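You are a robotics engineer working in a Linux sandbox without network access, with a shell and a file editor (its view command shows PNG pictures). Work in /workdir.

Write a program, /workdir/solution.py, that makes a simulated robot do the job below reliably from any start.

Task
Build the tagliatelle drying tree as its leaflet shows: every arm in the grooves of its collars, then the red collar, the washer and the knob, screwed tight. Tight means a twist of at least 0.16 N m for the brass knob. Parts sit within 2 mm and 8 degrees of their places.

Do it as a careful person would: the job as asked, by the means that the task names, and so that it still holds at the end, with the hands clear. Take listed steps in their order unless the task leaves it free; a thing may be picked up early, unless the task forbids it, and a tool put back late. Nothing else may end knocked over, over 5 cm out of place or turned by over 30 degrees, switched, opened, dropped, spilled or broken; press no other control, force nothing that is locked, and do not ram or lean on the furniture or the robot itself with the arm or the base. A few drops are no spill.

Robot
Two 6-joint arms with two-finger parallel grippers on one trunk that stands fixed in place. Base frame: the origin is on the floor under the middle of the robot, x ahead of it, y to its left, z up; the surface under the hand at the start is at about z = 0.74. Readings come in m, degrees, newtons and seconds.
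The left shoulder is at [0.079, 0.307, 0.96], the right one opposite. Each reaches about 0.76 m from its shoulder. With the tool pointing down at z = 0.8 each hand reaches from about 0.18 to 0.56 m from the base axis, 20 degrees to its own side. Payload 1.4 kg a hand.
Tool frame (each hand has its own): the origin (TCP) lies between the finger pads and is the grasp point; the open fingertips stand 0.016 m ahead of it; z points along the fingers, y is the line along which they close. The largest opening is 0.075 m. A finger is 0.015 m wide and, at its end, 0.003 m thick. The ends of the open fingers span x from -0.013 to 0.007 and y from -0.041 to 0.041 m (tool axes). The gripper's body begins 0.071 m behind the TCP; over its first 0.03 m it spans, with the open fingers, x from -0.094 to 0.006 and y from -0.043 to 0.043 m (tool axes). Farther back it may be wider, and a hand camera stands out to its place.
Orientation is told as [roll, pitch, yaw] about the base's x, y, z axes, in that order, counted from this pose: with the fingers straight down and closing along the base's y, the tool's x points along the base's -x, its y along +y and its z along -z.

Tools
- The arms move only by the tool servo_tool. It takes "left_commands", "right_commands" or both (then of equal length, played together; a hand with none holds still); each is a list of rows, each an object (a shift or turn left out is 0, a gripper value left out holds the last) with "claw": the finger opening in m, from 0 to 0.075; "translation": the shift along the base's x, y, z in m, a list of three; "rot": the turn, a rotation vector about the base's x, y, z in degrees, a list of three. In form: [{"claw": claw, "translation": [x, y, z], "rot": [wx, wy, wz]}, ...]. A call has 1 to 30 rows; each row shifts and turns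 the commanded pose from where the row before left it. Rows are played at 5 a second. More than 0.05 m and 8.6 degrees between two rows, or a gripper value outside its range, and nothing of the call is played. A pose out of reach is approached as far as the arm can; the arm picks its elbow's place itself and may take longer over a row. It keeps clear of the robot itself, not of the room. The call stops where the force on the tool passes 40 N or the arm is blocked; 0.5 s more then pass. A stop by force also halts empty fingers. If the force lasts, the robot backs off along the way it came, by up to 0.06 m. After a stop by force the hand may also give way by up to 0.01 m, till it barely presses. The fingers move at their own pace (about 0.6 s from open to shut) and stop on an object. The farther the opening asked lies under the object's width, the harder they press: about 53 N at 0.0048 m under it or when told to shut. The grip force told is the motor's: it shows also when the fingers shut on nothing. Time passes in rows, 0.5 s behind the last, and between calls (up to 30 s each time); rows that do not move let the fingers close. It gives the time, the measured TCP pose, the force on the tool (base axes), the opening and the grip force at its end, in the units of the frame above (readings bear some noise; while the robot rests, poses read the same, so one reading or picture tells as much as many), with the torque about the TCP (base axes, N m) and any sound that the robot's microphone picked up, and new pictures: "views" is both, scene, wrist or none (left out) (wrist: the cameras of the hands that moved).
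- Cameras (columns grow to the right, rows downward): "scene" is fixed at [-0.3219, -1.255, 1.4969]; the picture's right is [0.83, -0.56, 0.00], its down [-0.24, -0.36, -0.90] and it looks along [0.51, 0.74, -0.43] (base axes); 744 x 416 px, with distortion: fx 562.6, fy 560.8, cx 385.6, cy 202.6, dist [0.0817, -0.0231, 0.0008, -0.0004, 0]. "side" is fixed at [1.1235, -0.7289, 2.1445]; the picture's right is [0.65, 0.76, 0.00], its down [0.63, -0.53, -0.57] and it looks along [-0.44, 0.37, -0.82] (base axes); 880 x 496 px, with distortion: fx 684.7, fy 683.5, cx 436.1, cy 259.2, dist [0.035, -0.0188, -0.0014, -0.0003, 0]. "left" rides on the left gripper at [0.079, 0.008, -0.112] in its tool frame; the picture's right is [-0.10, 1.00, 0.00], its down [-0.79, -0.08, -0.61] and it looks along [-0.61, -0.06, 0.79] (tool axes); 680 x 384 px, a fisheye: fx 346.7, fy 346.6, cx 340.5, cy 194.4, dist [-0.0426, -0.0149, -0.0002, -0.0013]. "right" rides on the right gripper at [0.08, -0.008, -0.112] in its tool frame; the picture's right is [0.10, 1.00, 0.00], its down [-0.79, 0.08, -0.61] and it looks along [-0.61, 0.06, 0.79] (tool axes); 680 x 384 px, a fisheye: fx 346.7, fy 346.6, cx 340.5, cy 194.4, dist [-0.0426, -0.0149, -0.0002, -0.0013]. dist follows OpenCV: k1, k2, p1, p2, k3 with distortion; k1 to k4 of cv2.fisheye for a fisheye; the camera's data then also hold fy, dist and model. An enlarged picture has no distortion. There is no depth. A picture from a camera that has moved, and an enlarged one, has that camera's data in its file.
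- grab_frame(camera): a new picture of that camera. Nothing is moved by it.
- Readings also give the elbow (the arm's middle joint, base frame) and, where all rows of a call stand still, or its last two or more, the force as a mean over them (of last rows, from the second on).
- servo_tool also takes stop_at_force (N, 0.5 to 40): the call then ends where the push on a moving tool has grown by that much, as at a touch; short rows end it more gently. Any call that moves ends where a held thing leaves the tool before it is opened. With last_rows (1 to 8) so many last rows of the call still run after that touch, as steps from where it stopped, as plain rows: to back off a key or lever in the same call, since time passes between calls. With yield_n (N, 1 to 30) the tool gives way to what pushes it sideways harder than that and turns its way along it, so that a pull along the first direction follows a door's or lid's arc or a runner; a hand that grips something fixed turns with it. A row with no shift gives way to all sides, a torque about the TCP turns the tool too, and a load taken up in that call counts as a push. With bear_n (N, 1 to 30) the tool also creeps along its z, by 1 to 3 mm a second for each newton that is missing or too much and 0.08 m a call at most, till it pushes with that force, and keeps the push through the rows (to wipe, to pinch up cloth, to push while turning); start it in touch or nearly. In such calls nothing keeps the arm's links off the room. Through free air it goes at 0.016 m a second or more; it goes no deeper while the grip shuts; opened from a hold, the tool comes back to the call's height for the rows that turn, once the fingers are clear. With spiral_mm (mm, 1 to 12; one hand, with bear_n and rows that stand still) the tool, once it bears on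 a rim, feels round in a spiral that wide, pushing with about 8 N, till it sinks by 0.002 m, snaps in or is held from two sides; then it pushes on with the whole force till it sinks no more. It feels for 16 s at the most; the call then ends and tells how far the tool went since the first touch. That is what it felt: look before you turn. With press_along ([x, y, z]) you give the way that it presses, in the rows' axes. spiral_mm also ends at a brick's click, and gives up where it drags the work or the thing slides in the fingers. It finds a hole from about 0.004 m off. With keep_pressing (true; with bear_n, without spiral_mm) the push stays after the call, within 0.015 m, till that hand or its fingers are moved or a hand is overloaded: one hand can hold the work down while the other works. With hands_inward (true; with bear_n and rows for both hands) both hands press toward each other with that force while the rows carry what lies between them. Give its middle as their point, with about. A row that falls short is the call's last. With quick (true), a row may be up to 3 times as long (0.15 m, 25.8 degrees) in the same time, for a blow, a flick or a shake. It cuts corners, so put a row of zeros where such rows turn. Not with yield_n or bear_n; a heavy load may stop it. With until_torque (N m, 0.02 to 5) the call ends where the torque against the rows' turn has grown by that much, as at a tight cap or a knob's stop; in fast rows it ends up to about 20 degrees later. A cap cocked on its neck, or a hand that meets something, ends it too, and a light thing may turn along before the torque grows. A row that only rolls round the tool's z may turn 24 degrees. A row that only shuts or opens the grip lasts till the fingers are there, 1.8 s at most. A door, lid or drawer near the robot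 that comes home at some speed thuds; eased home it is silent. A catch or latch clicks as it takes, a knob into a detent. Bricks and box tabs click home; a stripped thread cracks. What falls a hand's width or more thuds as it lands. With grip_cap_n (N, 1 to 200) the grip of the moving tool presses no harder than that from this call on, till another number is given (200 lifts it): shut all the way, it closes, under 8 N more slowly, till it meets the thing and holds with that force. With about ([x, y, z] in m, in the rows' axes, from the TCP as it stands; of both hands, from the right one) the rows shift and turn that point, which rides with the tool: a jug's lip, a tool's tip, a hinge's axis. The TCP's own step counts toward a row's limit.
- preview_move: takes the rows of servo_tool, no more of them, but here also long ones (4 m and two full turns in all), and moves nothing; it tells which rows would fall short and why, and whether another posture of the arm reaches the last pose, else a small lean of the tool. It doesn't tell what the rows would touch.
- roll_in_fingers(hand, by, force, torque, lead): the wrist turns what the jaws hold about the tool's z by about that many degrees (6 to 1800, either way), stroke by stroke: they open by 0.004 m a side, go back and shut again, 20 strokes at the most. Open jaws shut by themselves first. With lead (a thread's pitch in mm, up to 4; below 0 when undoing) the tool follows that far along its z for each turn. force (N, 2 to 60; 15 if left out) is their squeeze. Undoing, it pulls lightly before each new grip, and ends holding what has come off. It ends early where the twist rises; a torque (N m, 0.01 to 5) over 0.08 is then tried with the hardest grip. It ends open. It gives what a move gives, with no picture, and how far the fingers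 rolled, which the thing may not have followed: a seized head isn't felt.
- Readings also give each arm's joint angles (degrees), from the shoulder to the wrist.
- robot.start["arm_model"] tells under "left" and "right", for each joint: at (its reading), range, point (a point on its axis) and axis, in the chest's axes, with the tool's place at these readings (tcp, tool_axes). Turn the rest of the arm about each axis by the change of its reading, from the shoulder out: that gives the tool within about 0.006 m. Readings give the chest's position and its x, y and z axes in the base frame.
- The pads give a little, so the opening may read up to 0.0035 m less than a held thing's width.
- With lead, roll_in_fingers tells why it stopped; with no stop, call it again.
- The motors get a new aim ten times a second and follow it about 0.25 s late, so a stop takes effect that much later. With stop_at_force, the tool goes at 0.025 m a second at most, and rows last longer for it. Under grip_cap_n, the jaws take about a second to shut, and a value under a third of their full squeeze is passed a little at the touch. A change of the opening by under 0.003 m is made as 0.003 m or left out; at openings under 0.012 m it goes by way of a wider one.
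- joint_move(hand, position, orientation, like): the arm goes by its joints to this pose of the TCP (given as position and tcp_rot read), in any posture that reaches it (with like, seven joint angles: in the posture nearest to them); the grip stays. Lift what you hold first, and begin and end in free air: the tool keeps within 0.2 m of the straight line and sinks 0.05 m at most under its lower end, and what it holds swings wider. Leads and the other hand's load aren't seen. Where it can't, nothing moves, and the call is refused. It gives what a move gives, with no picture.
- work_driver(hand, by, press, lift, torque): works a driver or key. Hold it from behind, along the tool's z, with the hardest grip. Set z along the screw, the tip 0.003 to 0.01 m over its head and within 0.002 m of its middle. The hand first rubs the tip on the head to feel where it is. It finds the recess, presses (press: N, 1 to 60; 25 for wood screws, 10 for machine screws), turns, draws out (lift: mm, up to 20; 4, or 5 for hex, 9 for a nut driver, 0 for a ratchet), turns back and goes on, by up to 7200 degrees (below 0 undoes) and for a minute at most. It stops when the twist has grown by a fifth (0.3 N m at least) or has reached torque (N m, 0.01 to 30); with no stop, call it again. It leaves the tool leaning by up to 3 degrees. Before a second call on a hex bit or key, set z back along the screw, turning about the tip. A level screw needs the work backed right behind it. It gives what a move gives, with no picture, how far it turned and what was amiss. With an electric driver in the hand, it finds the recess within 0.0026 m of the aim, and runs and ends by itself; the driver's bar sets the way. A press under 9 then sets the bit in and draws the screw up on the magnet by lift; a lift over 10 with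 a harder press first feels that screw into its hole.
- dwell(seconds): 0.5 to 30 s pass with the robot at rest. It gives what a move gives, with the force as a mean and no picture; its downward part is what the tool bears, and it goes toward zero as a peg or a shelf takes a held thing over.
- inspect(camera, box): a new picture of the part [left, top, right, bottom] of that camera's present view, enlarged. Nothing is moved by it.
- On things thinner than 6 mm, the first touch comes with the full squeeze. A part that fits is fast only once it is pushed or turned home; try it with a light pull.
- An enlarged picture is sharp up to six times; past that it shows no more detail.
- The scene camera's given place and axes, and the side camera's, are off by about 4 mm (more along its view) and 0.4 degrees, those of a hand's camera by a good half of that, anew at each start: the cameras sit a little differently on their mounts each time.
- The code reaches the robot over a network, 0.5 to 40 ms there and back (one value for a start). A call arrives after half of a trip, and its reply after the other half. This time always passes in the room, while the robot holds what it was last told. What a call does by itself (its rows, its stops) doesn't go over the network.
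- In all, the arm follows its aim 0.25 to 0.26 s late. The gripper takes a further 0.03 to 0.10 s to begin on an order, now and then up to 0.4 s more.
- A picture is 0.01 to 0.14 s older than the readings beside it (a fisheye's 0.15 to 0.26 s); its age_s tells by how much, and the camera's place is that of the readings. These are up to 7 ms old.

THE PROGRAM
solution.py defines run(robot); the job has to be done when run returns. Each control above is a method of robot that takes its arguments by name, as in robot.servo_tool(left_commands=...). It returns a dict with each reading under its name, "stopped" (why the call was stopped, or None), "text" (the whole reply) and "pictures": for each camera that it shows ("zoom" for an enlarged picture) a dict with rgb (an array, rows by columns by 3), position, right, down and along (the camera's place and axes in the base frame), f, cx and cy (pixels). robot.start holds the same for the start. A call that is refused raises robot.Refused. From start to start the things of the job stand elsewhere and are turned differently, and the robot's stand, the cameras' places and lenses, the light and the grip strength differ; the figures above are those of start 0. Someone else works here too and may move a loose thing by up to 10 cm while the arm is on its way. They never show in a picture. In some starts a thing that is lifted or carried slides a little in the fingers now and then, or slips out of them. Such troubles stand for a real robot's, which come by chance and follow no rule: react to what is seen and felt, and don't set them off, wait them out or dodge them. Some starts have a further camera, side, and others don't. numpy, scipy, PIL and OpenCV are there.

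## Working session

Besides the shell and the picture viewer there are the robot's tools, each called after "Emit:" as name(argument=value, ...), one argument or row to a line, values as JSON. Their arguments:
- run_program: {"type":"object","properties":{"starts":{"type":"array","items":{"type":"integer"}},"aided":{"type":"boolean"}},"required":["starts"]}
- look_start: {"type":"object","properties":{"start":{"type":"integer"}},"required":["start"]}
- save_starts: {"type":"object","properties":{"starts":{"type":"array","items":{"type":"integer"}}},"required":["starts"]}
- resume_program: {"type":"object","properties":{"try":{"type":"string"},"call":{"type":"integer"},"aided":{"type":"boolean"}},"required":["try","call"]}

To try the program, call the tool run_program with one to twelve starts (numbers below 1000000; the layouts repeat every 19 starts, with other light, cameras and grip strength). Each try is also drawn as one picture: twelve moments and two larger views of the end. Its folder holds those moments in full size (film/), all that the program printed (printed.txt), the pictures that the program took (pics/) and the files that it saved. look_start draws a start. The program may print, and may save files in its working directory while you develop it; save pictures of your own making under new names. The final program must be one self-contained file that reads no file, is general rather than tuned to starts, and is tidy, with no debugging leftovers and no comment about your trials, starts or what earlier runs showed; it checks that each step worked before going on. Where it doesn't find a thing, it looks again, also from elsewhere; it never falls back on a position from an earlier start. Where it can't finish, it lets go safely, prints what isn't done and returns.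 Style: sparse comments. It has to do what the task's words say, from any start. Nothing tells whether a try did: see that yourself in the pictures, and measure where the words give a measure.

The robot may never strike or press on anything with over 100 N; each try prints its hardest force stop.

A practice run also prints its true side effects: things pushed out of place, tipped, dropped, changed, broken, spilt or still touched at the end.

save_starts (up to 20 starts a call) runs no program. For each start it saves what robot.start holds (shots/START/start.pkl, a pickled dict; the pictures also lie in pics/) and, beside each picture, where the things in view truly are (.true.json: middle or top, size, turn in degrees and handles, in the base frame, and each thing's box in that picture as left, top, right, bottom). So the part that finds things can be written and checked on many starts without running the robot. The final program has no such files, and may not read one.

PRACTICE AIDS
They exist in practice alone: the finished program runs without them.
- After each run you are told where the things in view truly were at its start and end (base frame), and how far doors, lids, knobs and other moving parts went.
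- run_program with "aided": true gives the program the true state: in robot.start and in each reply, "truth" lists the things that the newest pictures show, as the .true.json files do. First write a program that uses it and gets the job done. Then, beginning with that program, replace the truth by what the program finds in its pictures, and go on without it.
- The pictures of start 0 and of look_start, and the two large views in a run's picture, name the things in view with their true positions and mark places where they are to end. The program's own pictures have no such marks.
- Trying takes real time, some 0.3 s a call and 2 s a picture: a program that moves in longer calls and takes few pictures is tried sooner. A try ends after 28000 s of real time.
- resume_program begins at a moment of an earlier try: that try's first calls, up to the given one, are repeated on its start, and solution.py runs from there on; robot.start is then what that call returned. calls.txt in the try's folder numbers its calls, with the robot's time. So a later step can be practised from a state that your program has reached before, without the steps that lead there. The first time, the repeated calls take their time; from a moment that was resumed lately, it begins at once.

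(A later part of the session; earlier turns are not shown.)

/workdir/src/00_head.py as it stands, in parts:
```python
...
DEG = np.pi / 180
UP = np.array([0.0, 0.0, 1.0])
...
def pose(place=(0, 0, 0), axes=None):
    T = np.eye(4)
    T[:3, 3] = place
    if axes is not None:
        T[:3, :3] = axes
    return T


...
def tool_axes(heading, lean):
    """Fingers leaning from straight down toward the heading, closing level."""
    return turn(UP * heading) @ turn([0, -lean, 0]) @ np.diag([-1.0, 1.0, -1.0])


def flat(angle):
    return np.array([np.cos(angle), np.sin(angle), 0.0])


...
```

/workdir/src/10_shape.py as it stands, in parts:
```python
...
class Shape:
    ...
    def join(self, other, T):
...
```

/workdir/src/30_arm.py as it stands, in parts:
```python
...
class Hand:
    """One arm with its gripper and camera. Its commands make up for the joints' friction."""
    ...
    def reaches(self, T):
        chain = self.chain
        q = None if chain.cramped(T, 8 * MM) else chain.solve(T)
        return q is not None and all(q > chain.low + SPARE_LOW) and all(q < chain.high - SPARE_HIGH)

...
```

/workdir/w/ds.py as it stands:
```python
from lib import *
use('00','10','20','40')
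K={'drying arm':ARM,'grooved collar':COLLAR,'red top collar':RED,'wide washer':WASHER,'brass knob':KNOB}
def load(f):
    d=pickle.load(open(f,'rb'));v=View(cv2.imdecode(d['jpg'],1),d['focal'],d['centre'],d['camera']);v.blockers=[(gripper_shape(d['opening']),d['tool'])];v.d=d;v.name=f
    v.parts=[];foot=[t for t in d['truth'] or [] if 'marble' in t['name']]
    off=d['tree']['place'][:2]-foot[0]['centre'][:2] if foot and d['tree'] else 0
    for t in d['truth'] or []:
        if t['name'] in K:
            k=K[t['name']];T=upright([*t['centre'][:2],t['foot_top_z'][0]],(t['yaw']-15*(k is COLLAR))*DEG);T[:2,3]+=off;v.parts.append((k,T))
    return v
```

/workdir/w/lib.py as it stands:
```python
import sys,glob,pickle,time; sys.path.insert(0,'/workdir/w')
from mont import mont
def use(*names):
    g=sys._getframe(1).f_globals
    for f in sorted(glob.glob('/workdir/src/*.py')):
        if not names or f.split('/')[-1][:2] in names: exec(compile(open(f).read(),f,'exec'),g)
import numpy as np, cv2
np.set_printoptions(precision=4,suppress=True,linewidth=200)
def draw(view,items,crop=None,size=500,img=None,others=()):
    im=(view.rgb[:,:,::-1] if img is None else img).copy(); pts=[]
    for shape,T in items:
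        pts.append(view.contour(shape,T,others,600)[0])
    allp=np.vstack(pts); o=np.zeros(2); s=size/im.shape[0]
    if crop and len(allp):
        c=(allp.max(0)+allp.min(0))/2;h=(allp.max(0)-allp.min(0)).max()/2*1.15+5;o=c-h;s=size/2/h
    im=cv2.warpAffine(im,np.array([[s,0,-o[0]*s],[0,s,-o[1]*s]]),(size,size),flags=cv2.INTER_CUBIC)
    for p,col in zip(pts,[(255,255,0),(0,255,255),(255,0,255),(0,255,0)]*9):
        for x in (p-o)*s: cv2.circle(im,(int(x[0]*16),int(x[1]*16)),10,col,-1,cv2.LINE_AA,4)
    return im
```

```bash
cd /workdir && cat src/64_stack.py src/68_end.py w/dev.py w/x3.py w/mk.sh w/sub.py
```

```text
    # ------------------------------------------------------------ stacking

    def holding(self, hand, place, yaw):
        return upright(place, yaw) @ inverse(hand.load[1])

    def nearest_yaw(self, hand, place, wanted, swing=np.pi):
        """The turn of the held part nearest to the wanted one that the hand can give it at a place."""
        middle = yaw_of(hand.tool @ hand.load[1]) - heading_of(hand.tool) + hand.radial(place)
        for away in np.linspace(np.clip(wrap(wanted - middle), -swing, swing), 0, 19):
            if hand.reaches(self.holding(hand, place, middle + away)):
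                return middle + away
        raise Setback(f"the {hand.side} hand cannot reach the rod")

    def sight_tip(self, hand):
        """Where the rod's tip and the held part's hole are, from one picture."""
        view = self.look_at_load(hand, around(self.tree.tip, 30 * MM, -0.17, 0))
        part = (hand.load[0].shape, self.feel_load(hand, view))
        trunk = self.tree.sight(view, [part])
        snap('tip', view, [part, (PLAIN_FOOT, trunk.T)])  # dev
        say(f'rod {trunk.support:.2f}', (apply(trunk.T, UP * ROD_TIP) - self.tree.tip) * 1e3, 'hole', (part[1][:3, 3] - apply(trunk.T, UP * ROD_TIP)) * 1e3)  # dev
        if trunk.support < 0.35:
            raise Setback("the tree is not where it was")
        return apply(trunk.T, UP * ROD_TIP), part[1][:3, 3]

    def line_up(self, hand, yaw, aside):
        """Brings the held part's hole over the rod's tip. Returns the shoulder's turn down to the tip."""
        tip, kind = self.tree.tip, hand.load[0]
        q = hand.path([self.holding(hand, tip + aside - UP * 2 * MM, yaw)])[0]
        hand.follow(np.linspace(hand.joints, q - [0, 2.0 * DEG, 0, 0, 0, 0], 7)[1:], rest=3)
        for _ in range(5):
            tip, _ = self.sight_tip(hand)
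            step = hand.offset(hand.load[1][:3, 3], tip + aside)
            off = np.abs(step) * [0, 0, 0, 1, 1, 0] > (0.25 if kind in (COLLAR, RED) else 0.16) * DEG
            if not off.any():
                break
            hand.nudge(step, off)
        return step[1]

    def thread(self, hand):
        """Lowers the held part onto the rod by the shoulder alone, which keeps its line."""
        tree = self.tree
        self.park(self.other(hand))
        yaw = self.nearest_yaw(hand, tree.tip + UP * 20 * MM, tree.wanted(), 20 * DEG)
        hand.travel(self.holding(hand, tree.tip + UP * 20 * MM, yaw), self.obstacles())
        for aside in (0, 0, 1.3, -1.3, 2.6, -2.6):
            angle = self.line_up(hand, yaw, flat(heading_of(hand.tool)) * aside * MM) + 0.9 * DEG
            for more in (angle, 0.7 * DEG):
                hand.lower_shoulder(more)
                tip, hole = self.sight_tip(hand)
                if hole[2] < tip[2] - 3 * MM and length((hole - tip)[:2]) < 7 * MM:
                    tree.newest = hand.tool @ hand.load[1]
                    return
            hand.lower_shoulder(-2.4 * DEG)
        raise Setback(f"the {hand.load[0].name} did not go onto the rod")

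    def glide(self, hand, *stations, speed=0.05):
        """Takes the held part along and round the rod, through pairs of height and yaw."""
        T = hand.tool @ hand.load[1]
        now, poses = np.array([T[2, 3], stations[0][1] - wrap(stations[0][1] - yaw_of(T), 2 * np.pi)]), []
        for station in np.array(stations):
            count = int(length((station - now) * [1, 0.1]) / (0.2 * speed)) + 1
            poses += [self.holding(hand, [*self.tree.place[:2], z], yaw) for z, yaw in np.linspace(now, station, count + 1)[1:]]
            now = station
        hand.follow(hand.path(poses), rest=2, free=False)
        self.tree.newest = upright(self.tree.seat, yaw_of(hand.tool @ hand.load[1]))
        say('glide', mmdeg(gap(hand.tool @ hand.load[1], poses[-1] @ hand.load[1])), hand.force)  # dev

    def least_lean(self):
        """The lean at which the rod misses the gripper's body while a collar is held at its seat."""
        above = ROD_TIP - self.tree.height(self.tree.level) - COLLAR.grip[2]
        return min(np.arccos(min(63 * MM / above, 1)), 57 * DEG) if above > 0 else 0

    def lean_back(self, hand, angle):
        """Pivots the fingers on a collar that the rod holds upright."""
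        kind, start, T = hand.load[0], hand.tool, hand.tool @ hand.load[1]
        middle = pose(apply(T, [0, 0, 14 * MM]))
        pivoted = lambda angle: middle @ pose(axes=turn(-start[:3, 1] * angle)) @ inverse(middle) @ start
        path = hand.path(map(pivoted, [*np.linspace(0, angle + 3 * DEG, 8)[1:], angle + 3 * DEG, angle]))
        hand.fingers(0, 5)
        hand.follow(path, rest=2, free=False)
        hand.fingers(0, kind.squeeze)
        hand.load = (kind, inverse(hand.tool) @ T)
        self.feel_load(hand, self.look_at_load(hand))

    def lower(self, hand):
        """Turns the held part toward its groove, rocks it into the groove if it gets there, and lets go."""
        tree, kind = self.tree, hand.load[0]
        seat, wanted = tree.seat, tree.wanted()
        for _ in range(2):
            short = self.least_lean() - np.arccos(-hand.load[1][2, 2])
            if kind is COLLAR and short > DEG:
                self.glide(hand, (tree.tip[2] - 70 * MM, yaw_of(hand.tool @ hand.load[1])))
                self.lean_back(hand, short + 2.5 * DEG)
        now = yaw_of(hand.tool @ hand.load[1])
        if kind is WASHER:
            self.glide(hand, (seat[2] + 5 * MM, now), speed=0.025)
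            return self.let_go(hand)
        pause = seat + UP * 9 * MM
        yaw = self.nearest_yaw(hand, pause, wanted)
        self.glide(hand, (pause[2], yaw - wrap(yaw - now, 2 * np.pi)), (pause[2], yaw))
        view = self.look_at_load(hand, around(seat, 40 * MM, -60 * MM, 0))
        trunk = tree.sight(view, [(kind.shape, self.feel_load(hand, view))])
        bottom = seat[2] + np.clip(apply(trunk.T, seat - tree.place)[2] - seat[2], -3 * MM, 3 * MM)
        say('bottom', (bottom - seat[2]) * 1e3, f'{trunk.support:.2f} short {wrap(yaw - wanted) / DEG:.1f}')  # dev
        if abs(wrap(yaw - wanted)) < 2 * DEG:
            turns = [yaw + angle * DEG for angle in (0, 3, -3, 1.5, 0)]
            turns = [a for a in turns if hand.reaches(self.holding(hand, seat, a))] or [yaw]
            self.glide(hand, *[(bottom - 3.5 * MM, a) for a in turns], speed=0.02)
        else:
            self.glide(hand, (bottom + GROOVE_DEPTH - 1.5 * MM, yaw), speed=0.02)
        self.let_go(hand)

    def take_on_rod(self):
        """Grips the newest part again with the hand that can turn it farthest toward its groove."""
        tree, options = self.tree, []
        kind, place, twist = STEPS[tree.level], tree.newest[:3, 3], wrap(tree.wanted() - yaw_of(tree.newest))
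        leans = [max(lean * DEG, self.least_lean() * (kind is COLLAR)) for lean in (45, 55, 62)]
        for hand, lean in product(self.hands, leans):
            radial = hand.radial(place)
            heading = radial + (wrap(yaw_of(tree.newest) - radial) if kind is ARM else np.clip(-twist / 2, -0.6, 0.6))
            tools = [grip_pose(kind, place + UP * 9 * MM, heading + angle, lean) for angle in np.linspace(0, twist, 10)]
            roomy = lambda T: hand.clearance(shifted(T, -UP * 9 * MM), self.obstacles_below(), kind.width + 0.02) > 3 * MM
            good = np.cumprod([hand.reaches(T) and roomy(T) for T in tools]).sum()
            if good and hand.reaches(backed_off(tools[0], 25 * MM, 10 * MM)):
                left_over = abs(twist) * (10 - good) / 9
                options.append((left_over + 0.01 * (abs(wrap(heading + twist - radial)) + 2 * lean), heading, lean, hand))
        if not options:
            raise Setback(f"the {kind.name} cannot be reached on the rod")
        _, heading, lean, hand = min(options, key=lambda option: option[0])
        say('regrip', hand.side, heading / DEG, lean / DEG, twist / DEG, _ / DEG)  # dev
        self.park(self.other(hand))
        self.grip_on_rod(hand, kind, heading, lean)
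        return hand

    def obstacles_below(self):
        cloud = self.tree.cloud()
        return cloud[cloud[:, 2] < self.tree.seat[2] - 2 * MM]

    def grip_on_rod(self, hand, kind, heading, lean):
        tree, T = self.tree, self.tree.newest
        tool = grip_pose(kind, T[:3, 3], heading, lean)
        hand.travel(backed_off(tool, 25 * MM, 19 * MM), self.obstacles(), kind.width + 0.02)
        view = hand.look(around(T[:3, 3], 60 * MM, -60 * MM, 35 * MM))
        shift = apply(tree.sight(view, [(kind.shape, T)]).T, T[:3, 3] - tree.place) - T[:3, 3]
        hand.move(backed_off(shifted(tool, shift), 0, 8 * MM), shifted(tool, shift), speed=0.04, rest=2)
        hand.fingers(0, kind.squeeze)
        say('regripped', shift * 1e3, hand.opening, mmdeg(gap(hand.tool, shifted(tool, shift))))  # dev
        hand.load = (kind, inverse(hand.tool) @ shifted(T, shift))
        if abs(hand.opening - kind.width) > 4 * MM:
            raise Setback(f"the {kind.name} was not gripped on the rod")

    def watch_top(self, hand):
        """A picture of the tree's top from the side of its highest arm."""
        tree = self.tree
        poses = [T for kind, T in [*tree.parts(), (STEPS[tree.level], tree.newest)] if kind is ARM and T is not None]
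        radial = hand.radial(tree.place)
        hidden = lambda heading: max(40 * DEG - abs(wrap(heading - yaw_of(poses[-1]))), 0) if poses else 0
        headings = radial + np.arange(-45, 46, 15) * DEG
        for heading in sorted(headings, key=lambda heading: hidden(heading) + 0.2 * abs(heading - heading_of(hand.tool))):
            target = hand.standpoint(tree.seat + (UP * 50 - flat(heading) * 45) * MM, heading, 45 * DEG, tree.cloud())
            if target is not None:
                hand.travel(target, self.obstacles(), 0.075)
                break
        return hand.look(around(tree.seat, 0.09 if STEPS[tree.level] is ARM else 0.06, -0.07, 0.04))

    def check_top(self, hand):
        """Looks for the next part on the rod and notes its pose. Returns whether it sits in its place."""
        tree, kind = self.tree, STEPS[self.tree.level]
        view = self.watch_top(hand)
        guess = upright(tree.seat, tree.wanted()) if tree.newest is None else tree.newest
        trunk = tree.sight(view, [(kind.shape, guess)])
        if trunk.support < 0.4:
            raise Setback("the tree is not where it was")
        guess = trunk.T @ upright(UP * (tree.height(tree.level) + 1.5 * MM), yaw_of(guess))
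        others, cov = tree.shapes(trunk.T), spread(0.5, 0.7, 2.5, 2)
        seen = fit_part(view, kind, guess, cov, others)
        above = (inverse(trunk.T) @ seen.T)[2, 3] - tree.height(tree.level)
        off = wrap(yaw_of(seen.T) - tree.wanted()) * (kind is not WASHER)
        snap('top', view, [(kind.shape, seen.T), (PLAIN_FOOT, trunk.T)])  # dev
        say(f'top {seen.support:.2f} trunk {trunk.support:.2f} above {above * 1e3:.2f} yaw {wrap(yaw_of(seen.T)) / DEG:.1f} off {off / DEG:.1f}', mmdeg(gap(seen.T, guess)), true_top(tree))  # dev
        crept = (apply(trunk.T, tree.seat - tree.place) - tree.seat) * [1, 1, 0]
        if length(crept) > 2.5 * MM:
            tree.place = tree.place + 0.7 * crept
        tree.newest = upright(tree.seat + UP * max(above, 0), yaw_of(seen.T)) if seen.support > 0.55 else None
        return tree.newest is not None and above < 1.5 * MM and abs(off) < 4.5 * DEG

    def add_part(self):
        tree, kind = self.tree, STEPS[self.tree.level]
        if tree.yaw is None:
            self.find_groove(self.left)
        if tree.newest is None:
            hand = self.fetch(kind)
            checkpoint(self, f'picked{tree.level}')  # dev
            self.thread(hand)
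        else:
            hand = self.take_on_rod()
        self.lower(hand)
        if self.check_top(hand):
            tree.accept()
            self.failed = []


    # ------------------------------------------------------------ when a step fails

    def free(self, hand):
        """Takes a hand out of whatever it was doing, and empties it."""
        hand.play([STILL])
        if hand.load and (self.tree.newest is not None or abs(hand.opening - hand.load[0].width) > 4 * MM):
            self.unsure = True
            self.let_go(hand)
        elif hand.load:
            self.withdraw(hand, 0, 40 * MM)
            hand.regain_aim()
            self.put_back(hand)
        elif hand.opening < 0.07 or hand.adrift:
            hand.fingers(min(max(hand.opening, 0.03) + 0.015, 0.075))
            self.withdraw(hand, 25 * MM, 40 * MM)
        hand.regain_aim()

    def recover(self):
        """Frees the hands and finds out anew where the tree is and what is on the rod."""
        for hand in self.hands:
            self.free(hand)
        if self.tree is not None:
            self.park(self.left)
            self.check_tree(self.right)
            if self.unsure and self.check_top(self.right):
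                self.tree.accept()
            self.unsure = False

    def persist(self, step, done=None, tries=4):
        trouble = None
        for _ in range(tries):
            try:
                if trouble:
                    self.recover()
                    if done is not None and done():
                        return
                trouble = None
                step()
                checkpoint(self, step.__name__ + str(self.tree.level))  # dev
                if done is None or done():
                    return
            except Setback as setback:
                say('SETBACK', setback)  # dev
                trouble = setback
        raise trouble or Setback("it would not go into its place")

    def build(self):
        self.persist(self.ready_right_hand)
        self.persist(self.ready_left_hand)
        self.stack()

    def stack(self):
        while STEPS[self.tree.level] is not KNOB:
            level = self.tree.level
            self.persist(self.add_part, lambda: self.tree.level > level, 14)
import pickle,time,os,traceback
np.set_printoptions(precision=2,suppress=True,linewidth=200)
class Spy:
    def __init__(s,robot): s.r=robot;s.start=robot.start;s.Refused=robot.Refused;s.n=0;s.last=robot.start;s.truth=robot.start.get('truth');s.log=[]
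    def __getattr__(s,name):
        f=getattr(s.r,name)
        def g(**k):
            r=f(**k);s.n+=1
            if 'left_position' in r: s.last=r
            if r.get('truth'): s.truth=r['truth']
            s.log.append((s.n,name,k,{a:b for a,b in r.items() if a not in('pictures',)}))
            if r.get('stopped'): say('  [stop',r['stopped'],']')
            for line in r['text'].split('\n'):
                if 'sound' in line or 'hear' in line or 'micro' in line: say('  [',line,']')
            return r
        return g
def draw(view,items,crop=None,size=680,others=()):
    im=view.rgb[:,:,::-1].copy(); pts=[]
    for shape,T in items: pts.append(view.contour(shape,T,others,500)[0])
    for p,col in zip(pts,[(255,255,0),(0,255,255),(255,0,255),(0,255,0)]*9):
        for x in p: cv2.circle(im,(int(x[0]*16),int(x[1]*16)),11,col,-1,cv2.LINE_AA,4)
    return im
SPY=[None];TREE=[]
def snap(name,view,items,others=()):
    os.makedirs('dbg',exist_ok=True);cv2.imwrite(f'dbg/{SPY[0].n:04d}_{name}.jpg',draw(view,items,others=others))
    os.makedirs('views',exist_ok=True);pickle.dump(dict(jpg=cv2.imencode('.jpg',view.rgb,[cv2.IMWRITE_JPEG_QUALITY,97,cv2.IMWRITE_JPEG_SAMPLING_FACTOR,cv2.IMWRITE_JPEG_SAMPLING_FACTOR_444])[1],focal=view.focal,centre=view.centre,camera=view.camera,tool=view.blockers[0][1],opening=view.opening,poses=[T for _,T in items],truth=SPY[0].truth,tree=TREE and dict(TREE[-1].__dict__)),open(f'views/{SPY[0].n:04d}_{name}.pkl','wb'))
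def say(*a):
    with open('log.txt','a') as f: print(SPY[0].n,f"{SPY[0].last['time_s']:.0f}s",*a,file=f)
def mmdeg(g): return np.r_[g[:3]*1e3,np.degrees(g[3:])].round(2)
def truth(name=None):
    return [(t['name'].split()[0],t['centre'],t['foot_top_z'][0],t['yaw'],t['tilt']) for t in SPY[0].truth or [] if name is None or name in t['name']]
def checkpoint(job,name):
    def strip(h):
        x={k:v for k,v in h.__dict__.items() if k not in('chain','lens','robot')};x['chain']=h.chain.__dict__;x['lens']={k:v for k,v in h.lens.items() if k!='rgb'}
        x['load']=h.load and (h.load[0].name,h.load[1]);return x
    d=dict(job.__dict__);d['left'],d['right']=strip(job.left),strip(job.right);d['tree']=job.tree.__dict__;del d['hands']
    d['things']=[(t.kind.name,t.T,t.merit) for t in job.things]
    pickle.dump((SPY[0].n,d),open(f'cp_{SPY[0].n}.pkl','wb'));say('checkpoint',name)
def restore(robot,path):
    n,d=pickle.load(open(path,'rb'));SPY[0].n=n;K={k.name:k for k in STEPS+[TRAY]}
    job=Job.__new__(Job);job.__dict__.update(d)
    for s in('left','right'):
        h=Hand.__new__(Hand);h.__dict__.update(d[s]);h.chain=Chain.__new__(Chain);h.chain.__dict__.update(d[s]['chain']);h.robot=robot
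        h.load=h.load and (K[h.load[0]],h.load[1]);setattr(job,s,h)
    job.hands=job.left,job.right
    job.tree=Tree.__new__(Tree);job.tree.__dict__.update(d['tree']);TREE.append(job.tree)
    job.things=[Thing(K[k],T,m) for k,T,m in d['things']]
    return job
def true_top(tree):
    t=[t for t in truth() if t[2]>.8 and t[0]!='marble'];f=truth('marble')
    if not t or not f: return ''
    t=max(t,key=lambda t:t[2]);return f"| TRUE {t[0]} above {(t[2]-tree.seat[2])*1e3:.0f} off ideal {wrap((t[3]-15*(t[0]=='grooved')-f[0][3]-30*(tree.level//2))*DEG)/DEG:.0f} tilt {t[4]}"
def run(robot):
    robot=SPY[0]=Spy(robot)
    try:
        job=Job(robot);job.build()
        hand=job.fetch(KNOB);checkpoint(job,'knob')
    except Exception: say(traceback.format_exc());print(traceback.format_exc()[-600:])
    finally: pickle.dump(robot.log,open('log.pkl','wb'))
#!/bin/bash
cd /workdir; : > solution.py
for f in src/[0-8]*.py w/dev.py "$@"; do cat $f >> solution.py; printf '\n\n' >> solution.py; done
python3 -m py_compile solution.py
def sub(p,*pairs):
    p='/workdir/src/'+p;s=open(p).read()
    for a,b in zip(pairs[::2],pairs[1::2]):
        assert s.count(a)==1,(p,a,s.count(a))
        s=s.replace(a,b)
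    open(p,'w').write(s)
```

```bash
cd /workdir && cat w/lg.sh; ls runs | tail -8; w/lg.sh 020_start38 415 480 'zzz' 220
```

```text
#!/bin/bash
# lg.sh RUN from to [grep -v pattern]
awk -v a=$2 -v b=$3 '$1+0>=a && $1+0<=b' /workdir/runs/$1/log.txt | grep -Ev "${4:-^zzz}" | sed -E 's/  +/ /g; s/\[ /[/g; s/ \]/]/g; s/([0-9]\.[0-9]{2})[0-9]{3,}/\1/g' | cut -c1-${5:-170}
018_start31
018_start38
018_start51
019_start38
020_start21
020_start31
020_start38
020_start51
419 949s top 0.86 trunk 0.71 above -0.39 yaw -47.7 off 1.2 [0.85 0.07 -1.89 -0.03 0.05 1.09] | TRUE red above -1 off ideal -1 tilt 0
419 949s checkpoint add_part12
421 954s survey t0.70 w0.60 k0.83
421 954s grasp [0.17 -20. 42. 0. 0. 46. 12.76]
423 960s close 0.63 [0.16 0.2 0.23 -0.24 0.5 -0.21]
427 967s gripped 0.0228 [-3.88 0.53 -1.81 0.1 0.61 -0.05]
429 969s load 0.72 [8.75 0.41 -1.6 0.07 -1.04 0.57] tilt 1.4 open 0.0228
429 969s checkpoint picked12
432 979s load 0.68 [0.99 -0.06 -0.27 -0.29 -0.11 -0.04] tilt 2.2 open 0.0228
432 979s rod 0.74 [1.17 2.34 -0.55] hole [-2.1 -1.88 13.75]
434 984s load 0.67 [0.82 -0.04 -0.17 -0.11 -0.11 -0.11] tilt 2.3 open 0.0228
434 984s rod 0.73 [1.23 1.96 -0.9] hole [-2.19 0.06 13.78]
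436 988s load 0.70 [0.26 -0. -0.09 0.01 -0.02 -0.07] tilt 2.3 open 0.0228
436 988s rod 0.71 [0.9 2.44 -0.67] hole [-1.2 -1.14 13.49]
438 993s load 0.70 [0.31 0.03 -0.05 0.01 -0.03 0.] tilt 2.3 open 0.0228
438 993s rod 0.72 [0.84 2.43 -0.8] hole [-1.53 -0.04 13.59]
440 997s load 0.70 [0.03 -0.05 -0.06 -0.05 0.03 -0.18] tilt 2.0 open 0.0228
440 997s rod 0.74 [1.1 2.52 -0.64] hole [-3. -0.27 12.6]
443 1004s load 0.73 [-1.11 0.06 0.33 0.23 -1.44 -0.02] tilt 1.3 open 0.0228
443 1004s rod 0.78 [1.05 2.37 -0.54] hole [-1.69 -0.17 -2.04]
445 1007s load 0.88 [-7.49 -0.42 2.65 -5.89 -30.55 -5.07] tilt 31.9 open 0.0226
445 1007s rod 0.76 [0.83 2.36 -0.55] hole [-6.13 -5.22 -3.53]
446 1009s SETBACK the right hand cannot reach [0.45 -0.13 1.02]
451 1020s [stop stopped in row 7 (right hand): the held thing left the tool; the commanded pose is now the measured one]
451 1020s SETBACK the right hand fell short: stopped in row 7 (right hand): the held thing left the tool; the commanded pose is now the measured one
459 1036s check tree 0.72 [1.06 2.77 0.33] [('marble', [0.452, -0.12, 0.876], 0.74, 162.0, 0)]
459 1036s turn 0.70 0.70 0.4
461 1040s top 0.35 trunk 0.75 above 2.06 yaw -46.5 off -0.0 [0.19 -0.09 0.56 0.16 3.83 0.04] | TRUE red above -16 off ideal -31 tilt 0
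463 1046s survey t0.75 k0.82
465 1050s survey t0.81 w0.74 k0.78
467 1055s survey t0.74 w0.66 k0.87
467 1055s grasp [0.26 30. 42. 0. 3.86 46. 6.87]
468 1061s SETBACK the right hand fell short: out of reach
472 1064s SETBACK the right hand fell short: out of reach
476 1067s SETBACK the right hand fell short: out of reach
480 1070s SETBACK the right hand fell short: out of reach
```

```bash
cd /workdir && w/lg.sh 020_start21 511 545 'zzz' 220; echo; w/lg.sh 020_start31 1332 1380 'zzz' 220; cat w/mont.py w/crop.py w/track.py w/calls.py
```

```text
511 1092s top 0.86 trunk 0.79 above -0.05 yaw 75.0 off -0.1 [-0.05 0.35 -1.55 0.13 -0.22 -0.26] | TRUE red above -1 off ideal 2 tilt 0
511 1092s checkpoint add_part12
513 1098s survey t0.67 w0.68 k0.69
513 1098s grasp [0. 0. 42. 0. 0. 46. 25.76]
515 1103s close 0.67 [1.42 0.41 -1.58 -0.26 0.16 0.22]
519 1110s gripped 0.0231 [-2.28 -0.14 -1.03 -0.03 0.15 -0.11]
521 1112s load 0.91 [-9.59 0.08 11.99 -0.1 11.26 0.27] tilt 11.2 open 0.0231
521 1112s checkpoint picked12
525 1125s load 0.59 [15.4 0.21 -9.74 0.22 -11.33 -0.1] tilt 12.7 open 0.0231
525 1125s rod 0.75 [-0.84 1.46 -0.79] hole [11.68 8.73 4.74]
527 1130s load 0.90 [12.03 1. -0.3 0.41 14.87 1.93] tilt 4.1 open 0.0231
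527 1130s rod 0.78 [-0.26 0.1 -1.16] hole [14.58 14.3 -0.34]
528 1132s [stop stopped in row 4 (right hand): the held thing left the tool; the commanded pose is now the measured one]
528 1132s SETBACK the right hand fell short: stopped in row 4 (right hand): the held thing left the tool; the commanded pose is now the measured one
536 1145s check tree 0.69 [-0.27 0.35 -1.16] [('marble', [0.511, -0.042, 0.876], 0.74, -76.0, 0)]
536 1145s turn 0.73 0.69 -0.4
538 1149s top 0.35 trunk 0.78 above 2.31 yaw 76.3 off 0.0 [0.27 -0.29 0.81 -0.81 2.39 0.07] | TRUE wide above -6 off ideal -74 tilt 89
540 1153s survey t0.65 k0.78
542 1157s survey t0.73 k0.73
544 1162s survey t0.60 k0.35

1332 2710s top 0.87 trunk 0.70 above 0.36 yaw -1.3 off 0.1 [-0.53 0.14 -1.14 0.1 -0.26 -0.01] | TRUE red above -1 off ideal 0 tilt 0
1332 2710s checkpoint add_part12
1334 2714s survey t0.70 w0.60 k0.81
1334 2714s grasp [0. 0. 42. 0. 0. 46. 17.22]
1336 2719s close 0.65 [1.16 -0.19 -0.51 -0.56 0.29 0.16]
1340 2726s gripped 0.0234 [-0.96 0.74 -1.7 0.17 0.23 0.35]
1342 2728s load 0.79 [-2.85 -0.11 4.37 -0.67 11.25 0.38] tilt 10.9 open 0.0234
1342 2728s checkpoint picked12
1345 2738s load 0.75 [-1.38 0.79 -8.79 -1.12 3.54 1.32] tilt 2.1 open 0.0234
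1345 2738s rod 0.69 [0.41 -0.06 -0.3] hole [-5.47 -1.38 6.01]
1347 2742s load 0.72 [0.54 -0.76 0.27 -0.03 0.73 -1.41] tilt 2.2 open 0.0234
1347 2742s rod 0.66 [0.78 -0.58 -0.77] hole [-2.88 -2.46 8.36]
1349 2747s load 0.75 [-0.5 -0.78 -3.45 -0.32 0.54 -1.3] tilt 2.3 open 0.0234
1349 2747s rod 0.66 [0.12 -0.51 -0.59] hole [-1.38 -1.68 6.7]
1351 2751s load 0.87 [0.23 0.44 1.29 -0.61 0.3 1.16] tilt 2.4 open 0.0234
1351 2751s rod 0.65 [0.68 -2.02 -0.5] hole [-0.83 2.1 9.14]
1353 2755s load 0.84 [0.95 -0.07 0.39 0.43 -0.16 -0.67] tilt 2.3 open 0.0234
1353 2755s rod 0.68 [0.49 -1.1 -0.84] hole [-0.35 -0.53 9.04]
1356 2762s load 0.85 [2.19 -0.37 6.62 -2.53 -5.34 0.02] tilt 4.0 open 0.0234
1356 2762s rod 0.68 [0.62 -0.76 -0.43] hole [2.42 -0.1 0.86]
1358 2764s load 0.79 [14.1 0.34 -0.92 3.5 2.32 -0.25] tilt 1.3 open 0.0234
1358 2764s rod 0.64 [0.55 -0.37 -0.84] hole [16.84 2.02 -1.24]
1361 2769s load 0.85 [-0.11 0.61 2.08 0.32 -0.16 1.21] tilt 2.3 open 0.0234
1361 2769s rod 0.71 [0.61 -0.29 -0.4] hole [-4.02 2.52 18.82]
1363 2773s load 0.95 [-0.19 -0.02 1.38 -0.13 1.24 -0.02] tilt 1.2 open 0.0234
1363 2773s rod 0.66 [0.35 -0.35 -0.85] hole [-2.16 -1.8 21.66]
1365 2777s load 0.78 [15.48 0.73 -0.88 -0.13 -1.4 1.43] tilt 2.4 open 0.0234
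1365 2777s rod 0.67 [0.67 -0.38 -0.83] hole [12.26 0.48 20.38]
1367 2782s load 0.82 [7.67 -1.12 -0.45 0.15 1.56 -1.62] tilt 3.5 open 0.0234
1367 2782s rod 0.63 [1.05 -0.5 -0.88] hole [6.4 -0.87 5.37]
1369 2786s load 0.79 [0.2 -0.27 -0.01 -0.09 -0.02 -0.32] tilt 5.7 open 0.0234
1369 2786s rod 0.65 [1.05 -0.16 -0.69] hole [-1.09 -1.18 -2.37]
1372 2793s load 0.84 [0.39 0.9 -0.05 0.01 0.33 1.1] tilt 6.3 open 0.0234
1372 2793s rod 0.66 [1.06 -0.21 -0.55] hole [2.11 2.07 -7.54]
1373 2794s glide [0.93 0.81 5.08 0.32 -0.68 -0.01] [4.2 3.1 1.7]
1378 2800s top 0.34 trunk 0.72 above 3.16 yaw 14.7 off 0.0 [-0.27 0.46 1.66 -0.03 1.03 0.09] | TRUE wide above -13 off ideal 75 tilt 0
1378 2800s checkpoint add_part12
1380 2804s survey t0.67 w0.45 k0.83
import sys,cv2,numpy as np
def mont(files,out,cols=2,scale=1.0,labels=None):
    ims=[]
    for i,f in enumerate(files):
        im=cv2.imread(f) if isinstance(f,str) else f.copy()
        if im is None: im=np.zeros((100,100,3),np.uint8)
        im=cv2.resize(im,None,fx=scale,fy=scale,interpolation=cv2.INTER_AREA if scale<1 else cv2.INTER_CUBIC)
        lab=labels[i] if labels else (f[-32:] if isinstance(f,str) else str(i))
        cv2.putText(im,lab,(4,14),0,0.45,(0,0,0),3);cv2.putText(im,lab,(4,14),0,0.45,(0,255,255),1)
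        ims.append(im)
    h=max(i.shape[0] for i in ims);w=max(i.shape[1] for i in ims)
    rows=(len(ims)+cols-1)//cols
    M=np.zeros((rows*h,cols*w,3),np.uint8)
    for k,im in enumerate(ims):
        M[k//cols*h:k//cols*h+im.shape[0],k%cols*w:k%cols*w+im.shape[1]]=im
    cv2.imwrite(out,M)
if __name__=='__main__':
    mont(sys.argv[4:],sys.argv[1],int(sys.argv[2]),float(sys.argv[3]))
# crop.py out size cols files(.pkl views)... : raw crop round first pose + overlay
from ds import *
out,size,cols=sys.argv[1],int(sys.argv[2]),int(sys.argv[3]);kind=globals()[sys.argv[4]];ims=[]
for f in sys.argv[5:]:
    v=load(f);T=v.d['poses'][0];p=v.pixels(apply(T,kind.cloud));c=(p.max(0)+p.min(0))/2;h=min((p.max(0)-p.min(0)).max()/2*1.3,400);s=size/2/h;o=c-h
    ims.append(cv2.warpAffine(v.rgb[:,:,::-1],np.array([[s,0,-o[0]*s],[0,s,-o[1]*s]]),(size,size),flags=cv2.INTER_CUBIC))
while len(ims)%cols: ims.append(0*ims[0])
cv2.imwrite(out,np.vstack([np.hstack(ims[i:i+cols]) for i in range(0,len(ims),cols)]))
import pickle,numpy as np,sys
L=pickle.load(open(f'/workdir/runs/{sys.argv[1]}/log.pkl','rb'))
for name in sys.argv[2:]:
    last=None;c=0
    for n,_,k,r in L:
        for t in r.get('truth') or []:
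            if name in t['name']:
                v=np.r_[np.array(t['centre'])*1e3,t['tilt']]
                if (last is None or np.abs(v-last).max()>3.5) and c<14: print(n,name,v.round().astype(int),end='; ');last=v;c+=1
    print()
import pickle,sys,numpy as np
np.set_printoptions(precision=3,suppress=True,linewidth=200)
L=pickle.load(open(f'/workdir/runs/{sys.argv[1]}/log.pkl','rb'))
for n,name,k,r in L:
    if int(sys.argv[2])<=n<=int(sys.argv[3]):
        if name=='inspect': print(n,'look',k['camera']);continue
        s=[x for x in('left','right') if x+'_commands' in k][0] if name=='servo_tool' else k.get('hand','right')
        print(n,s[0],len(k.get(s+'_commands',[])),np.array(r[s+'_position']),np.array(r[s+'_tcp_rot']).round(),np.array(r[s+'_force']).round(),r[s+'_opening'],np.array(r[s+'_joint angles']).round().astype(int)[[0,1,3,4,5,6]],(r['stopped'] or '')[:60])
```

```bash
cd /workdir && ls runs/020_start31/dbg | awk '$0+0>=1334 && $0+0<=1378' | tr '\n' ' '; cd runs; python3 ../w/mont.py /tmp/a.png 3 0.62 020_start31/dbg/1336_close.jpg 020_start31/dbg/1345_tip.jpg 020_start31/dbg/1351_tip.jpg 020_start31/dbg/1358_tip.jpg 020_start38/dbg/0438_tip.jpg 020_start21/dbg/0525_tip.jpg; cat ../w/ds.py
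```

```text
1334_survey.jpg 1336_close.jpg 1345_tip.jpg 1347_tip.jpg 1349_tip.jpg 1351_tip.jpg 1353_tip.jpg 1356_tip.jpg 1358_tip.jpg 1361_tip.jpg 1363_tip.jpg 1365_tip.jpg 1367_tip.jpg 1369_tip.jpg 1372_tip.jpg 1378_top.jpg from lib import *
use('00','10','20','40')
K={'drying arm':ARM,'grooved collar':COLLAR,'red top collar':RED,'wide washer':WASHER,'brass knob':KNOB}
def load(f):
    d=pickle.load(open(f,'rb'));v=View(cv2.imdecode(d['jpg'],1),d['focal'],d['centre'],d['camera']);v.blockers=[(gripper_shape(d['opening']),d['tool'])];v.d=d;v.name=f
    v.parts=[];foot=[t for t in d['truth'] or [] if 'marble' in t['name']]
    off=d['tree']['place'][:2]-foot[0]['centre'][:2] if foot and d['tree'] else 0
    for t in d['truth'] or []:
        if t['name'] in K:
            k=K[t['name']];T=upright([*t['centre'][:2],t['foot_top_z'][0]],(t['yaw']-15*(k is COLLAR))*DEG);T[:2,3]+=off;v.parts.append((k,T))
    return v
```

View /tmp/a.png

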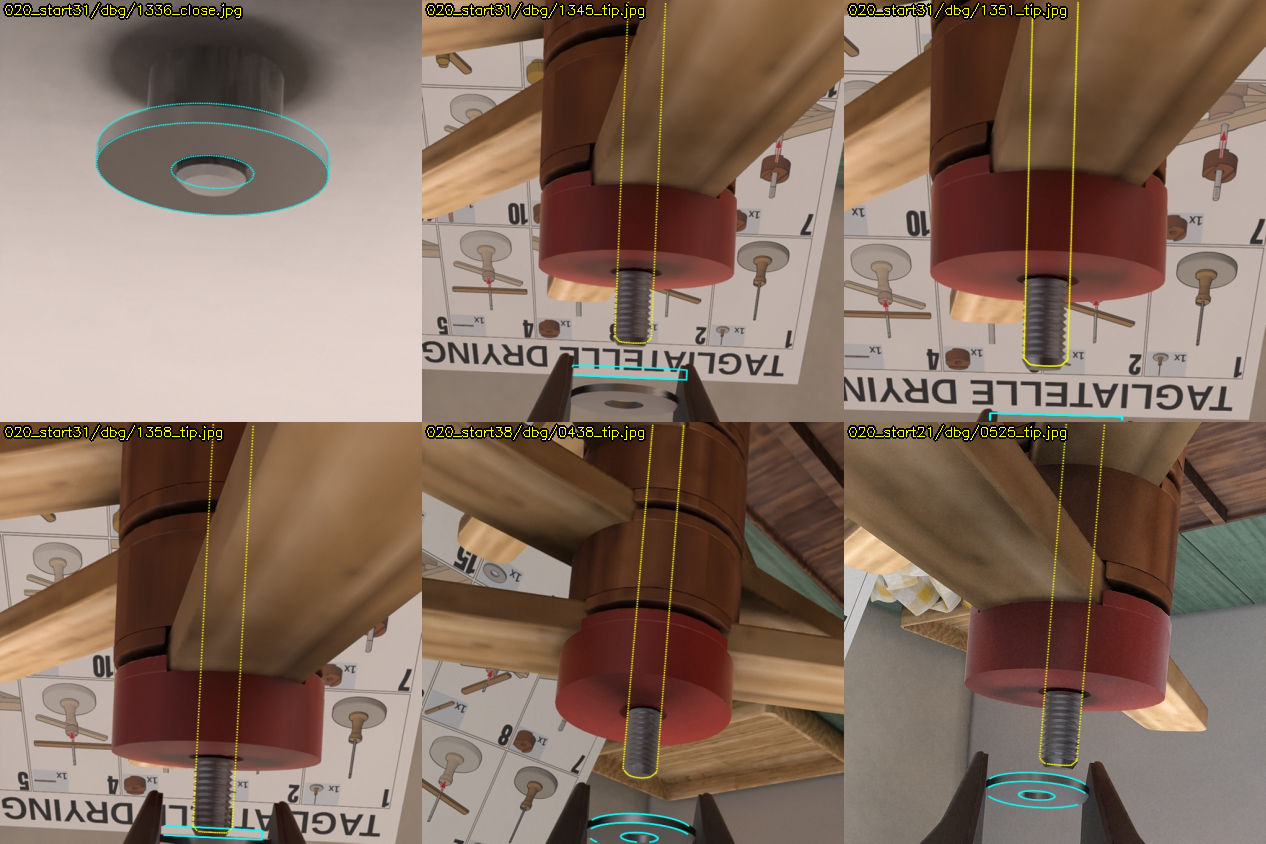

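```bash
cd /workdir && cat w/lib.py; cat w/t3.py | head -30; cat > w/t10.py <<'E'
from lib import *
use('00','10','20','30')
import pickle
st=pickle.load(open('/workdir/shots/0/start.pkl','rb'))
class R: start=st
h=Hand(R,'right')
for r in (0.42,0.46,0.5,0.525,0.55,0.585):
  for z in (1.03,):
    place=h.shoulder*[1,1,0]+flat(28*DEG)*r+UP*z
    out=[]
    for lean in (10,15,20,25,30,35,40,50,60,70):
        ok=[s for s in range(-100,101,5) if h.reaches(pose(place,tool_axes((28+s)*DEG,lean*DEG)))]
        out.append(f'{lean}:{min(ok)}..{max(ok)}' if ok else f'{lean}:-')
    print(r,z,' '.join(out))
E
cd w && python3 t10.py
```

```text
import sys,glob,pickle,time; sys.path.insert(0,'/workdir/w')
from mont import mont
def use(*names):
    g=sys._getframe(1).f_globals
    for f in sorted(glob.glob('/workdir/src/*.py')):
        if not names or f.split('/')[-1][:2] in names: exec(compile(open(f).read(),f,'exec'),g)
import numpy as np, cv2
np.set_printoptions(precision=4,suppress=True,linewidth=200)
def draw(view,items,crop=None,size=500,img=None,others=()):
    im=(view.rgb[:,:,::-1] if img is None else img).copy(); pts=[]
    for shape,T in items:
        pts.append(view.contour(shape,T,others,600)[0])
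    allp=np.vstack(pts); o=np.zeros(2); s=size/im.shape[0]
    if crop and len(allp):
        c=(allp.max(0)+allp.min(0))/2;h=(allp.max(0)-allp.min(0)).max()/2*1.15+5;o=c-h;s=size/2/h
    im=cv2.warpAffine(im,np.array([[s,0,-o[0]*s],[0,s,-o[1]*s]]),(size,size),flags=cv2.INTER_CUBIC)
    for p,col in zip(pts,[(255,255,0),(0,255,255),(255,0,255),(0,255,0)]*9):
        for x in (p-o)*s: cv2.circle(im,(int(x[0]*16),int(x[1]*16)),10,col,-1,cv2.LINE_AA,4)
    return im
from lib import *
import json,types
exec(open('/workdir/solution.py').read())
notes=[]
def say(*a): notes.append(a)
K={'drying arm':ARM,'grooved collar':COLLAR,'red top collar':RED,'wide washer':WASHER,'brass knob':KNOB,'collar tray':TRAY}
moved={0:(.446,-.119),2:(.513,-.04),3:(.45,-.123),5:(.507,-.014),6:(.473,.016),11:(.517,-.053),13:(.51,-.03),14:(.47,.03),15:(.45,.05),18:(.515,-.046)}
for st in range(int(sys.argv[1]),19,2):
    start=pickle.load(open(f'../shots/{st}/start.pkl','rb'));job=Job(types.SimpleNamespace(start=start))
    tr={}
    for f in glob.glob(f'../shots/{st}/**/*.true.json',recursive=True):
        j=json.load(open(f));j=j if isinstance(j,list) else j.get('things',j)
        for t in j: tr[t['name']+str(t['centre'])]=t
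    foot=[t for t in tr.values() if 'marble' in t['name']][0]
    job.tree=Tree(np.r_[moved.get(st,foot['centre'][:2]),TABLE]);job.tree.yaw=foot['yaw']*DEG
    for t in tr.values():
        if t['name'] in K:
            k=K[t['name']];job.things.append(Thing(k,upright([*t['centre'][:2],t['foot_top_z'][0]],(t['yaw']-15*(k is COLLAR)-90*(k is TRAY))*DEG),.8))
    if not any(t.kind is TRAY for t in job.things):
        w=[t for t in job.things if t.kind is WASHER][0];job.things.append(Thing(TRAY,upright([*(w.place+flat(yaw_of(w.T)+np.pi/2)*.072)[:2],.74],yaw_of(w.T)-np.pi/2),.8))
    out=[]
    for kind in STEPS:
        th=job.best_thing(kind,job.things)
        if th is None: out.append(f'{kind.name} none')
        else:
            hand=job.left if kind is ARM else job.right
            try:
                job.plan_grasp(hand,th);n=notes[-1][1]
                if n[0]>2.2 or n[-1]<3 or n[2]>46 or n[2]<40: out.append(f'{kind.name}{job.tree.level} {th.place[:2].round(2)} {n.round(1)}')
            except Setback as e: out.append(str(e))
0.42 1.03 10:- 15:-15..15 20:-50..50 25:-60..60 30:-65..65 35:-65..65 40:-70..70 50:-70..70 60:-70..70 70:-70..70
0.46 1.03 10:- 15:- 20:-15..15 25:-45..45 30:-55..55 35:-60..60 40:-65..65 50:-65..65 60:-70..70 70:-70..70
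0.5 1.03 10:- 15:- 20:- 25:- 30:-25..25 35:-45..45 40:-50..50 50:-60..60 60:-65..65 70:-70..70
0.525 1.03 10:- 15:- 20:- 25:- 30:- 35:-25..25 40:-40..40 50:-55..55 60:-60..60 70:-65..65
0.55 1.03 10:- 15:- 20:- 25:- 30:- 35:- 40:-20..20 50:-45..45 60:-55..55 70:-60..60
0.585 1.03 10:- 15:- 20:- 25:- 30:- 35:- 40:- 50:-30..30 60:-45..45 70:-55..55
```

```bash
cd /workdir && python3 w/calls.py 020_start38 464 476; python3 - <<'E'
import pickle
L=pickle.load(open('/workdir/runs/020_start38/log.pkl','rb'))
for n,name,k,r in L:
    if n in (468,469,470,472): print(n,name,str(k)[:300],'\n',r['text'][:600],'\n')
L=pickle.load(open('/workdir/runs/020_start31/log.pkl','rb'))
for n,name,k,r in L:
    if n in (961,): print(n,name,str(k)[:100],'\n',r['text'][:500],'\n')
E
python3 w/calls.py 020_start31 957 963; python3 w/track.py 020_start38 washer
```

```text
464 r 11 [ 0.358 -0.36   0.997] [ 1. -1.  1.] [-8.  1. -4.] 0.0749 [-10  16  82  81  89 -11] 
465 look right
466 r 15 [ 0.329 -0.375  0.861] [  0. -18. -15.] [ 6. -0. -0.] 0.0749 [-16   1 131  29  90  -1] 
467 look right
468 r 21 [ 0.313 -0.386  0.824] [  2. -39.  12.] [ 0.  3. 19.] 0.0451 [-30  -5 153   2  64 -35] 
469 l 1 [0.355 0.355 1.007] [  7. -30.  -8.] [-0.  1. -0.] 0.0749 [ -9 -12 112  50  88 -15] 
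470 r 1 [ 0.313 -0.387  0.824] [  2. -39.  12.] [-0.  2. 20.] 0.0451 [-30  -5 153   2  64 -35] 
471 r 1 [ 0.313 -0.387  0.824] [  2. -39.  12.] [ 0.  4. 18.] 0.0602 [-30  -5 153   2  64 -35] 
472 r 6 [ 0.313 -0.387  0.824] [  2. -39.  12.] [ 0.  4. 19.] 0.0602 [-30  -5 153   2  64 -35] 
473 l 1 [0.355 0.355 1.007] [  7. -30.  -8.] [0. 0. 0.] 0.0749 [ -9 -12 112  50  88 -15] 
474 r 1 [ 0.313 -0.387  0.824] [  2. -39.  11.] [ 0.  4. 20.] 0.0602 [-30  -5 153   2  64 -35] 
475 r 1 [ 0.313 -0.387  0.824] [  2. -39.  11.] [ 1.  5. 19.] 0.0749 [-30  -5 153   2  64 -35] 
476 r 6 [ 0.313 -0.387  0.824] [  2. -39.  11.] [ 0.  4. 19.] 0.0749 [-30  -5 153   2  64 -35] 
468 servo_tool {'right_commands': [{'translation': [-0.002451960399576625, 0.0012135307189045097, 0.004400018194248512], 'rot': [1.870865094744898, -2.0255114715602174, 4.951617694038869], 'claw': 0.046}, {'translation': [-0.0025336420591524633, -0.0008050725369648237, 0.005537717935185205], 'rot': [0.788307349769 
 time_s: 1060.6
left_position: [0.3552, 0.3547, 1.0074]
left_tcp_rot: [6.9, -29.5, -7.9]
left_force: [0.0, 0.1, 1.0]
left_moment: [-0.01, 0.01, 0.03]
left_opening: 0.0749
left_grasp_force: 0.1
left_joint angles: [-9.3, -12.1, 0.0, 111.7, 50.3, 88.3, -14.9]
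left_elbow: [0.025, 0.2941, 1.218]
right_position: [0.3127, -0.3864, 0.8241]
right_tcp_rot: [2.3, -38.6, 11.6]
right_force: [0.0, 2.9, 19.3]
right_moment: [-0.68, 2.87, -0.29]
right_opening: 0.0451
right_grasp_force: 0.1
right_joint angles: [-29.9, -4.6, 0.0, 153.0, 2.1, 63.7, -35.2]
right_elbow: [0.0589, -0.2989, 1.2232]
right hand out of re 

469 servo_tool {'left_commands': [{'translation': [0, 0, 0]}]} 
 time_s: 1061.4
left_position: [0.3552, 0.3547, 1.0074]
left_tcp_rot: [6.9, -29.5, -7.9]
left_force: [-0.4, 0.8, -0.3]
left_mean force: [-0.05, -0.01, -0.08]
left_moment: [-0.03, 0.01, 0.02]
left_opening: 0.0749
left_grasp_force: 0.1
left_joint angles: [-9.3, -12.1, 0.0, 111.7, 50.3, 88.3, -14.9]
left_elbow: [0.025, 0.2941, 1.218]
right_position: [0.3127, -0.3866, 0.824]
right_tcp_rot: [2.2, -38.6, 11.5]
right_force: [-0.4, 2.9, 18.2]
right_mean force: [-0.71, 2.08, 18.45]
right_moment: [-0.67, 2.86, -0.29]
right_opening: 0.0451
right_grasp_force: 0.0
right_joint angles: [-29.9, -4.6, 0.0, 153. 

470 servo_tool {'right_commands': [{'translation': [0, 0, 0]}]} 
 time_s: 1062.1
left_position: [0.3552, 0.3547, 1.0074]
left_tcp_rot: [6.9, -29.5, -7.9]
left_force: [-0.3, 0.5, 0.2]
left_mean force: [-0.04, -0.12, -0.03]
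left_moment: [0.01, 0.04, 0.02]
left_opening: 0.0749
left_grasp_force: 0.1
left_joint angles: [-9.3, -12.1, 0.0, 111.7, 50.3, 88.3, -14.9]
left_elbow: [0.025, 0.2941, 1.218]
right_position: [0.3127, -0.3866, 0.824]
right_tcp_rot: [2.2, -38.6, 11.5]
right_force: [-0.5, 1.8, 19.6]
right_mean force: [-0.52, 2.4, 18.99]
right_moment: [-0.71, 2.86, -0.29]
right_opening: 0.0451
right_grasp_force: 0.1
right_joint angles: [-29.9, -4.6, 0.0, 153.0,  

472 servo_tool {'right_commands': [{'translation': [-0.0035777109328279377, -0.004833605845996791, 0.021311086681316316], 'rot': [-0.5115408731678776, -1.3149373595533234, 0.22978377287056367]}, {'translation': [-0.008553994129335163, -0.0014220900064984, 0.013688723815470705], 'rot': [-0.005917056394419813, -0.02 
 time_s: 1063.8
left_position: [0.3552, 0.3547, 1.0074]
left_tcp_rot: [6.9, -29.5, -7.9]
left_force: [-0.5, 0.7, -0.2]
left_moment: [-0.01, -0.01, 0.01]
left_opening: 0.0749
left_grasp_force: 0.2
left_joint angles: [-9.3, -12.1, 0.0, 111.7, 50.3, 88.3, -14.9]
left_elbow: [0.025, 0.2941, 1.218]
right_position: [0.3127, -0.3868, 0.824]
right_tcp_rot: [2.2, -38.6, 11.5]
right_force: [0.1, 3.9, 19.1]
right_moment: [-0.71, 2.92, -0.3]
right_opening: 0.0602
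right_grasp_force: 0.0
right_joint angles: [-29.9, -4.6, 0.0, 153.0, 2.0, 63.8, -35.1]
right_elbow: [0.0589, -0.2989, 1.2232]
right hand out of r 

961 servo_tool {'left_commands': [{'translation': [0.0002799834323246042, -0.008226955801442726, 0.0228050658370557 
 time_s: 1929.4
left_position: [0.4928, -0.0494, 1.0848]
left_tcp_rot: [-0.9, -46.8, -59.6]
left_force: [-2.0, 1.4, -0.2]
left_moment: [-0.08, -0.02, -0.01]
left_opening: 0.0231
left_grasp_force: 53.8
left_joint angles: [34.7, 50.2, 0.0, 15.6, 70.4, 71.3, -17.7]
left_elbow: [0.243, 0.1731, 1.1289]
left hand out of reach, approached as far as the arm can: row 1 (row 1: the arm can't take that pose from this posture; short by 0.026 m and 3.0 degrees)
right_position: [0.3642, -0.3534, 1.0003]
right_ 

957 look left
958 l 8 [ 0.49  -0.047  1.027] [ -5. -40. -57.] [ 0. -0.  2.] 0.0231 [ 35  49  30  66  71 -18] 
959 look left
960 l 8 [ 0.492 -0.05   1.083] [ -1. -47. -60.] [-2.  2.  0.] 0.0231 [ 35  50  16  70  71 -18] 
961 l 9 [ 0.493 -0.049  1.085] [ -1. -47. -60.] [-2.  1. -0.] 0.0231 [ 35  50  16  70  71 -18] 
962 l 1 [ 0.493 -0.049  1.085] [ -1. -47. -60.] [-2.  2.  0.] 0.0231 [ 35  50  16  70  71 -18] 
963 l 4 [ 0.486 -0.03   1.074] [ -2. -45. -59.] [ 9. -7.  7.] 0.0231 [ 33  39  39  61  71 -19] 
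1 washer [ 343 -385  755    0]; 428 washer [ 348 -388  782    1]; 430 washer [ 446 -129 1037    1]; 431 washer [ 444 -128 1029    1]; 442 washer [ 444 -126 1014    0]; 444 washer [ 445 -126 1010   32]; 446 washer [ 443 -127 1027   34]; 449 washer [ 442 -127 1065   34]; 450 washer [ 337 -380  785    1]; 451 washer [ 327 -375  752   35]; 452 washer [ 328 -374  746    0]; 
```

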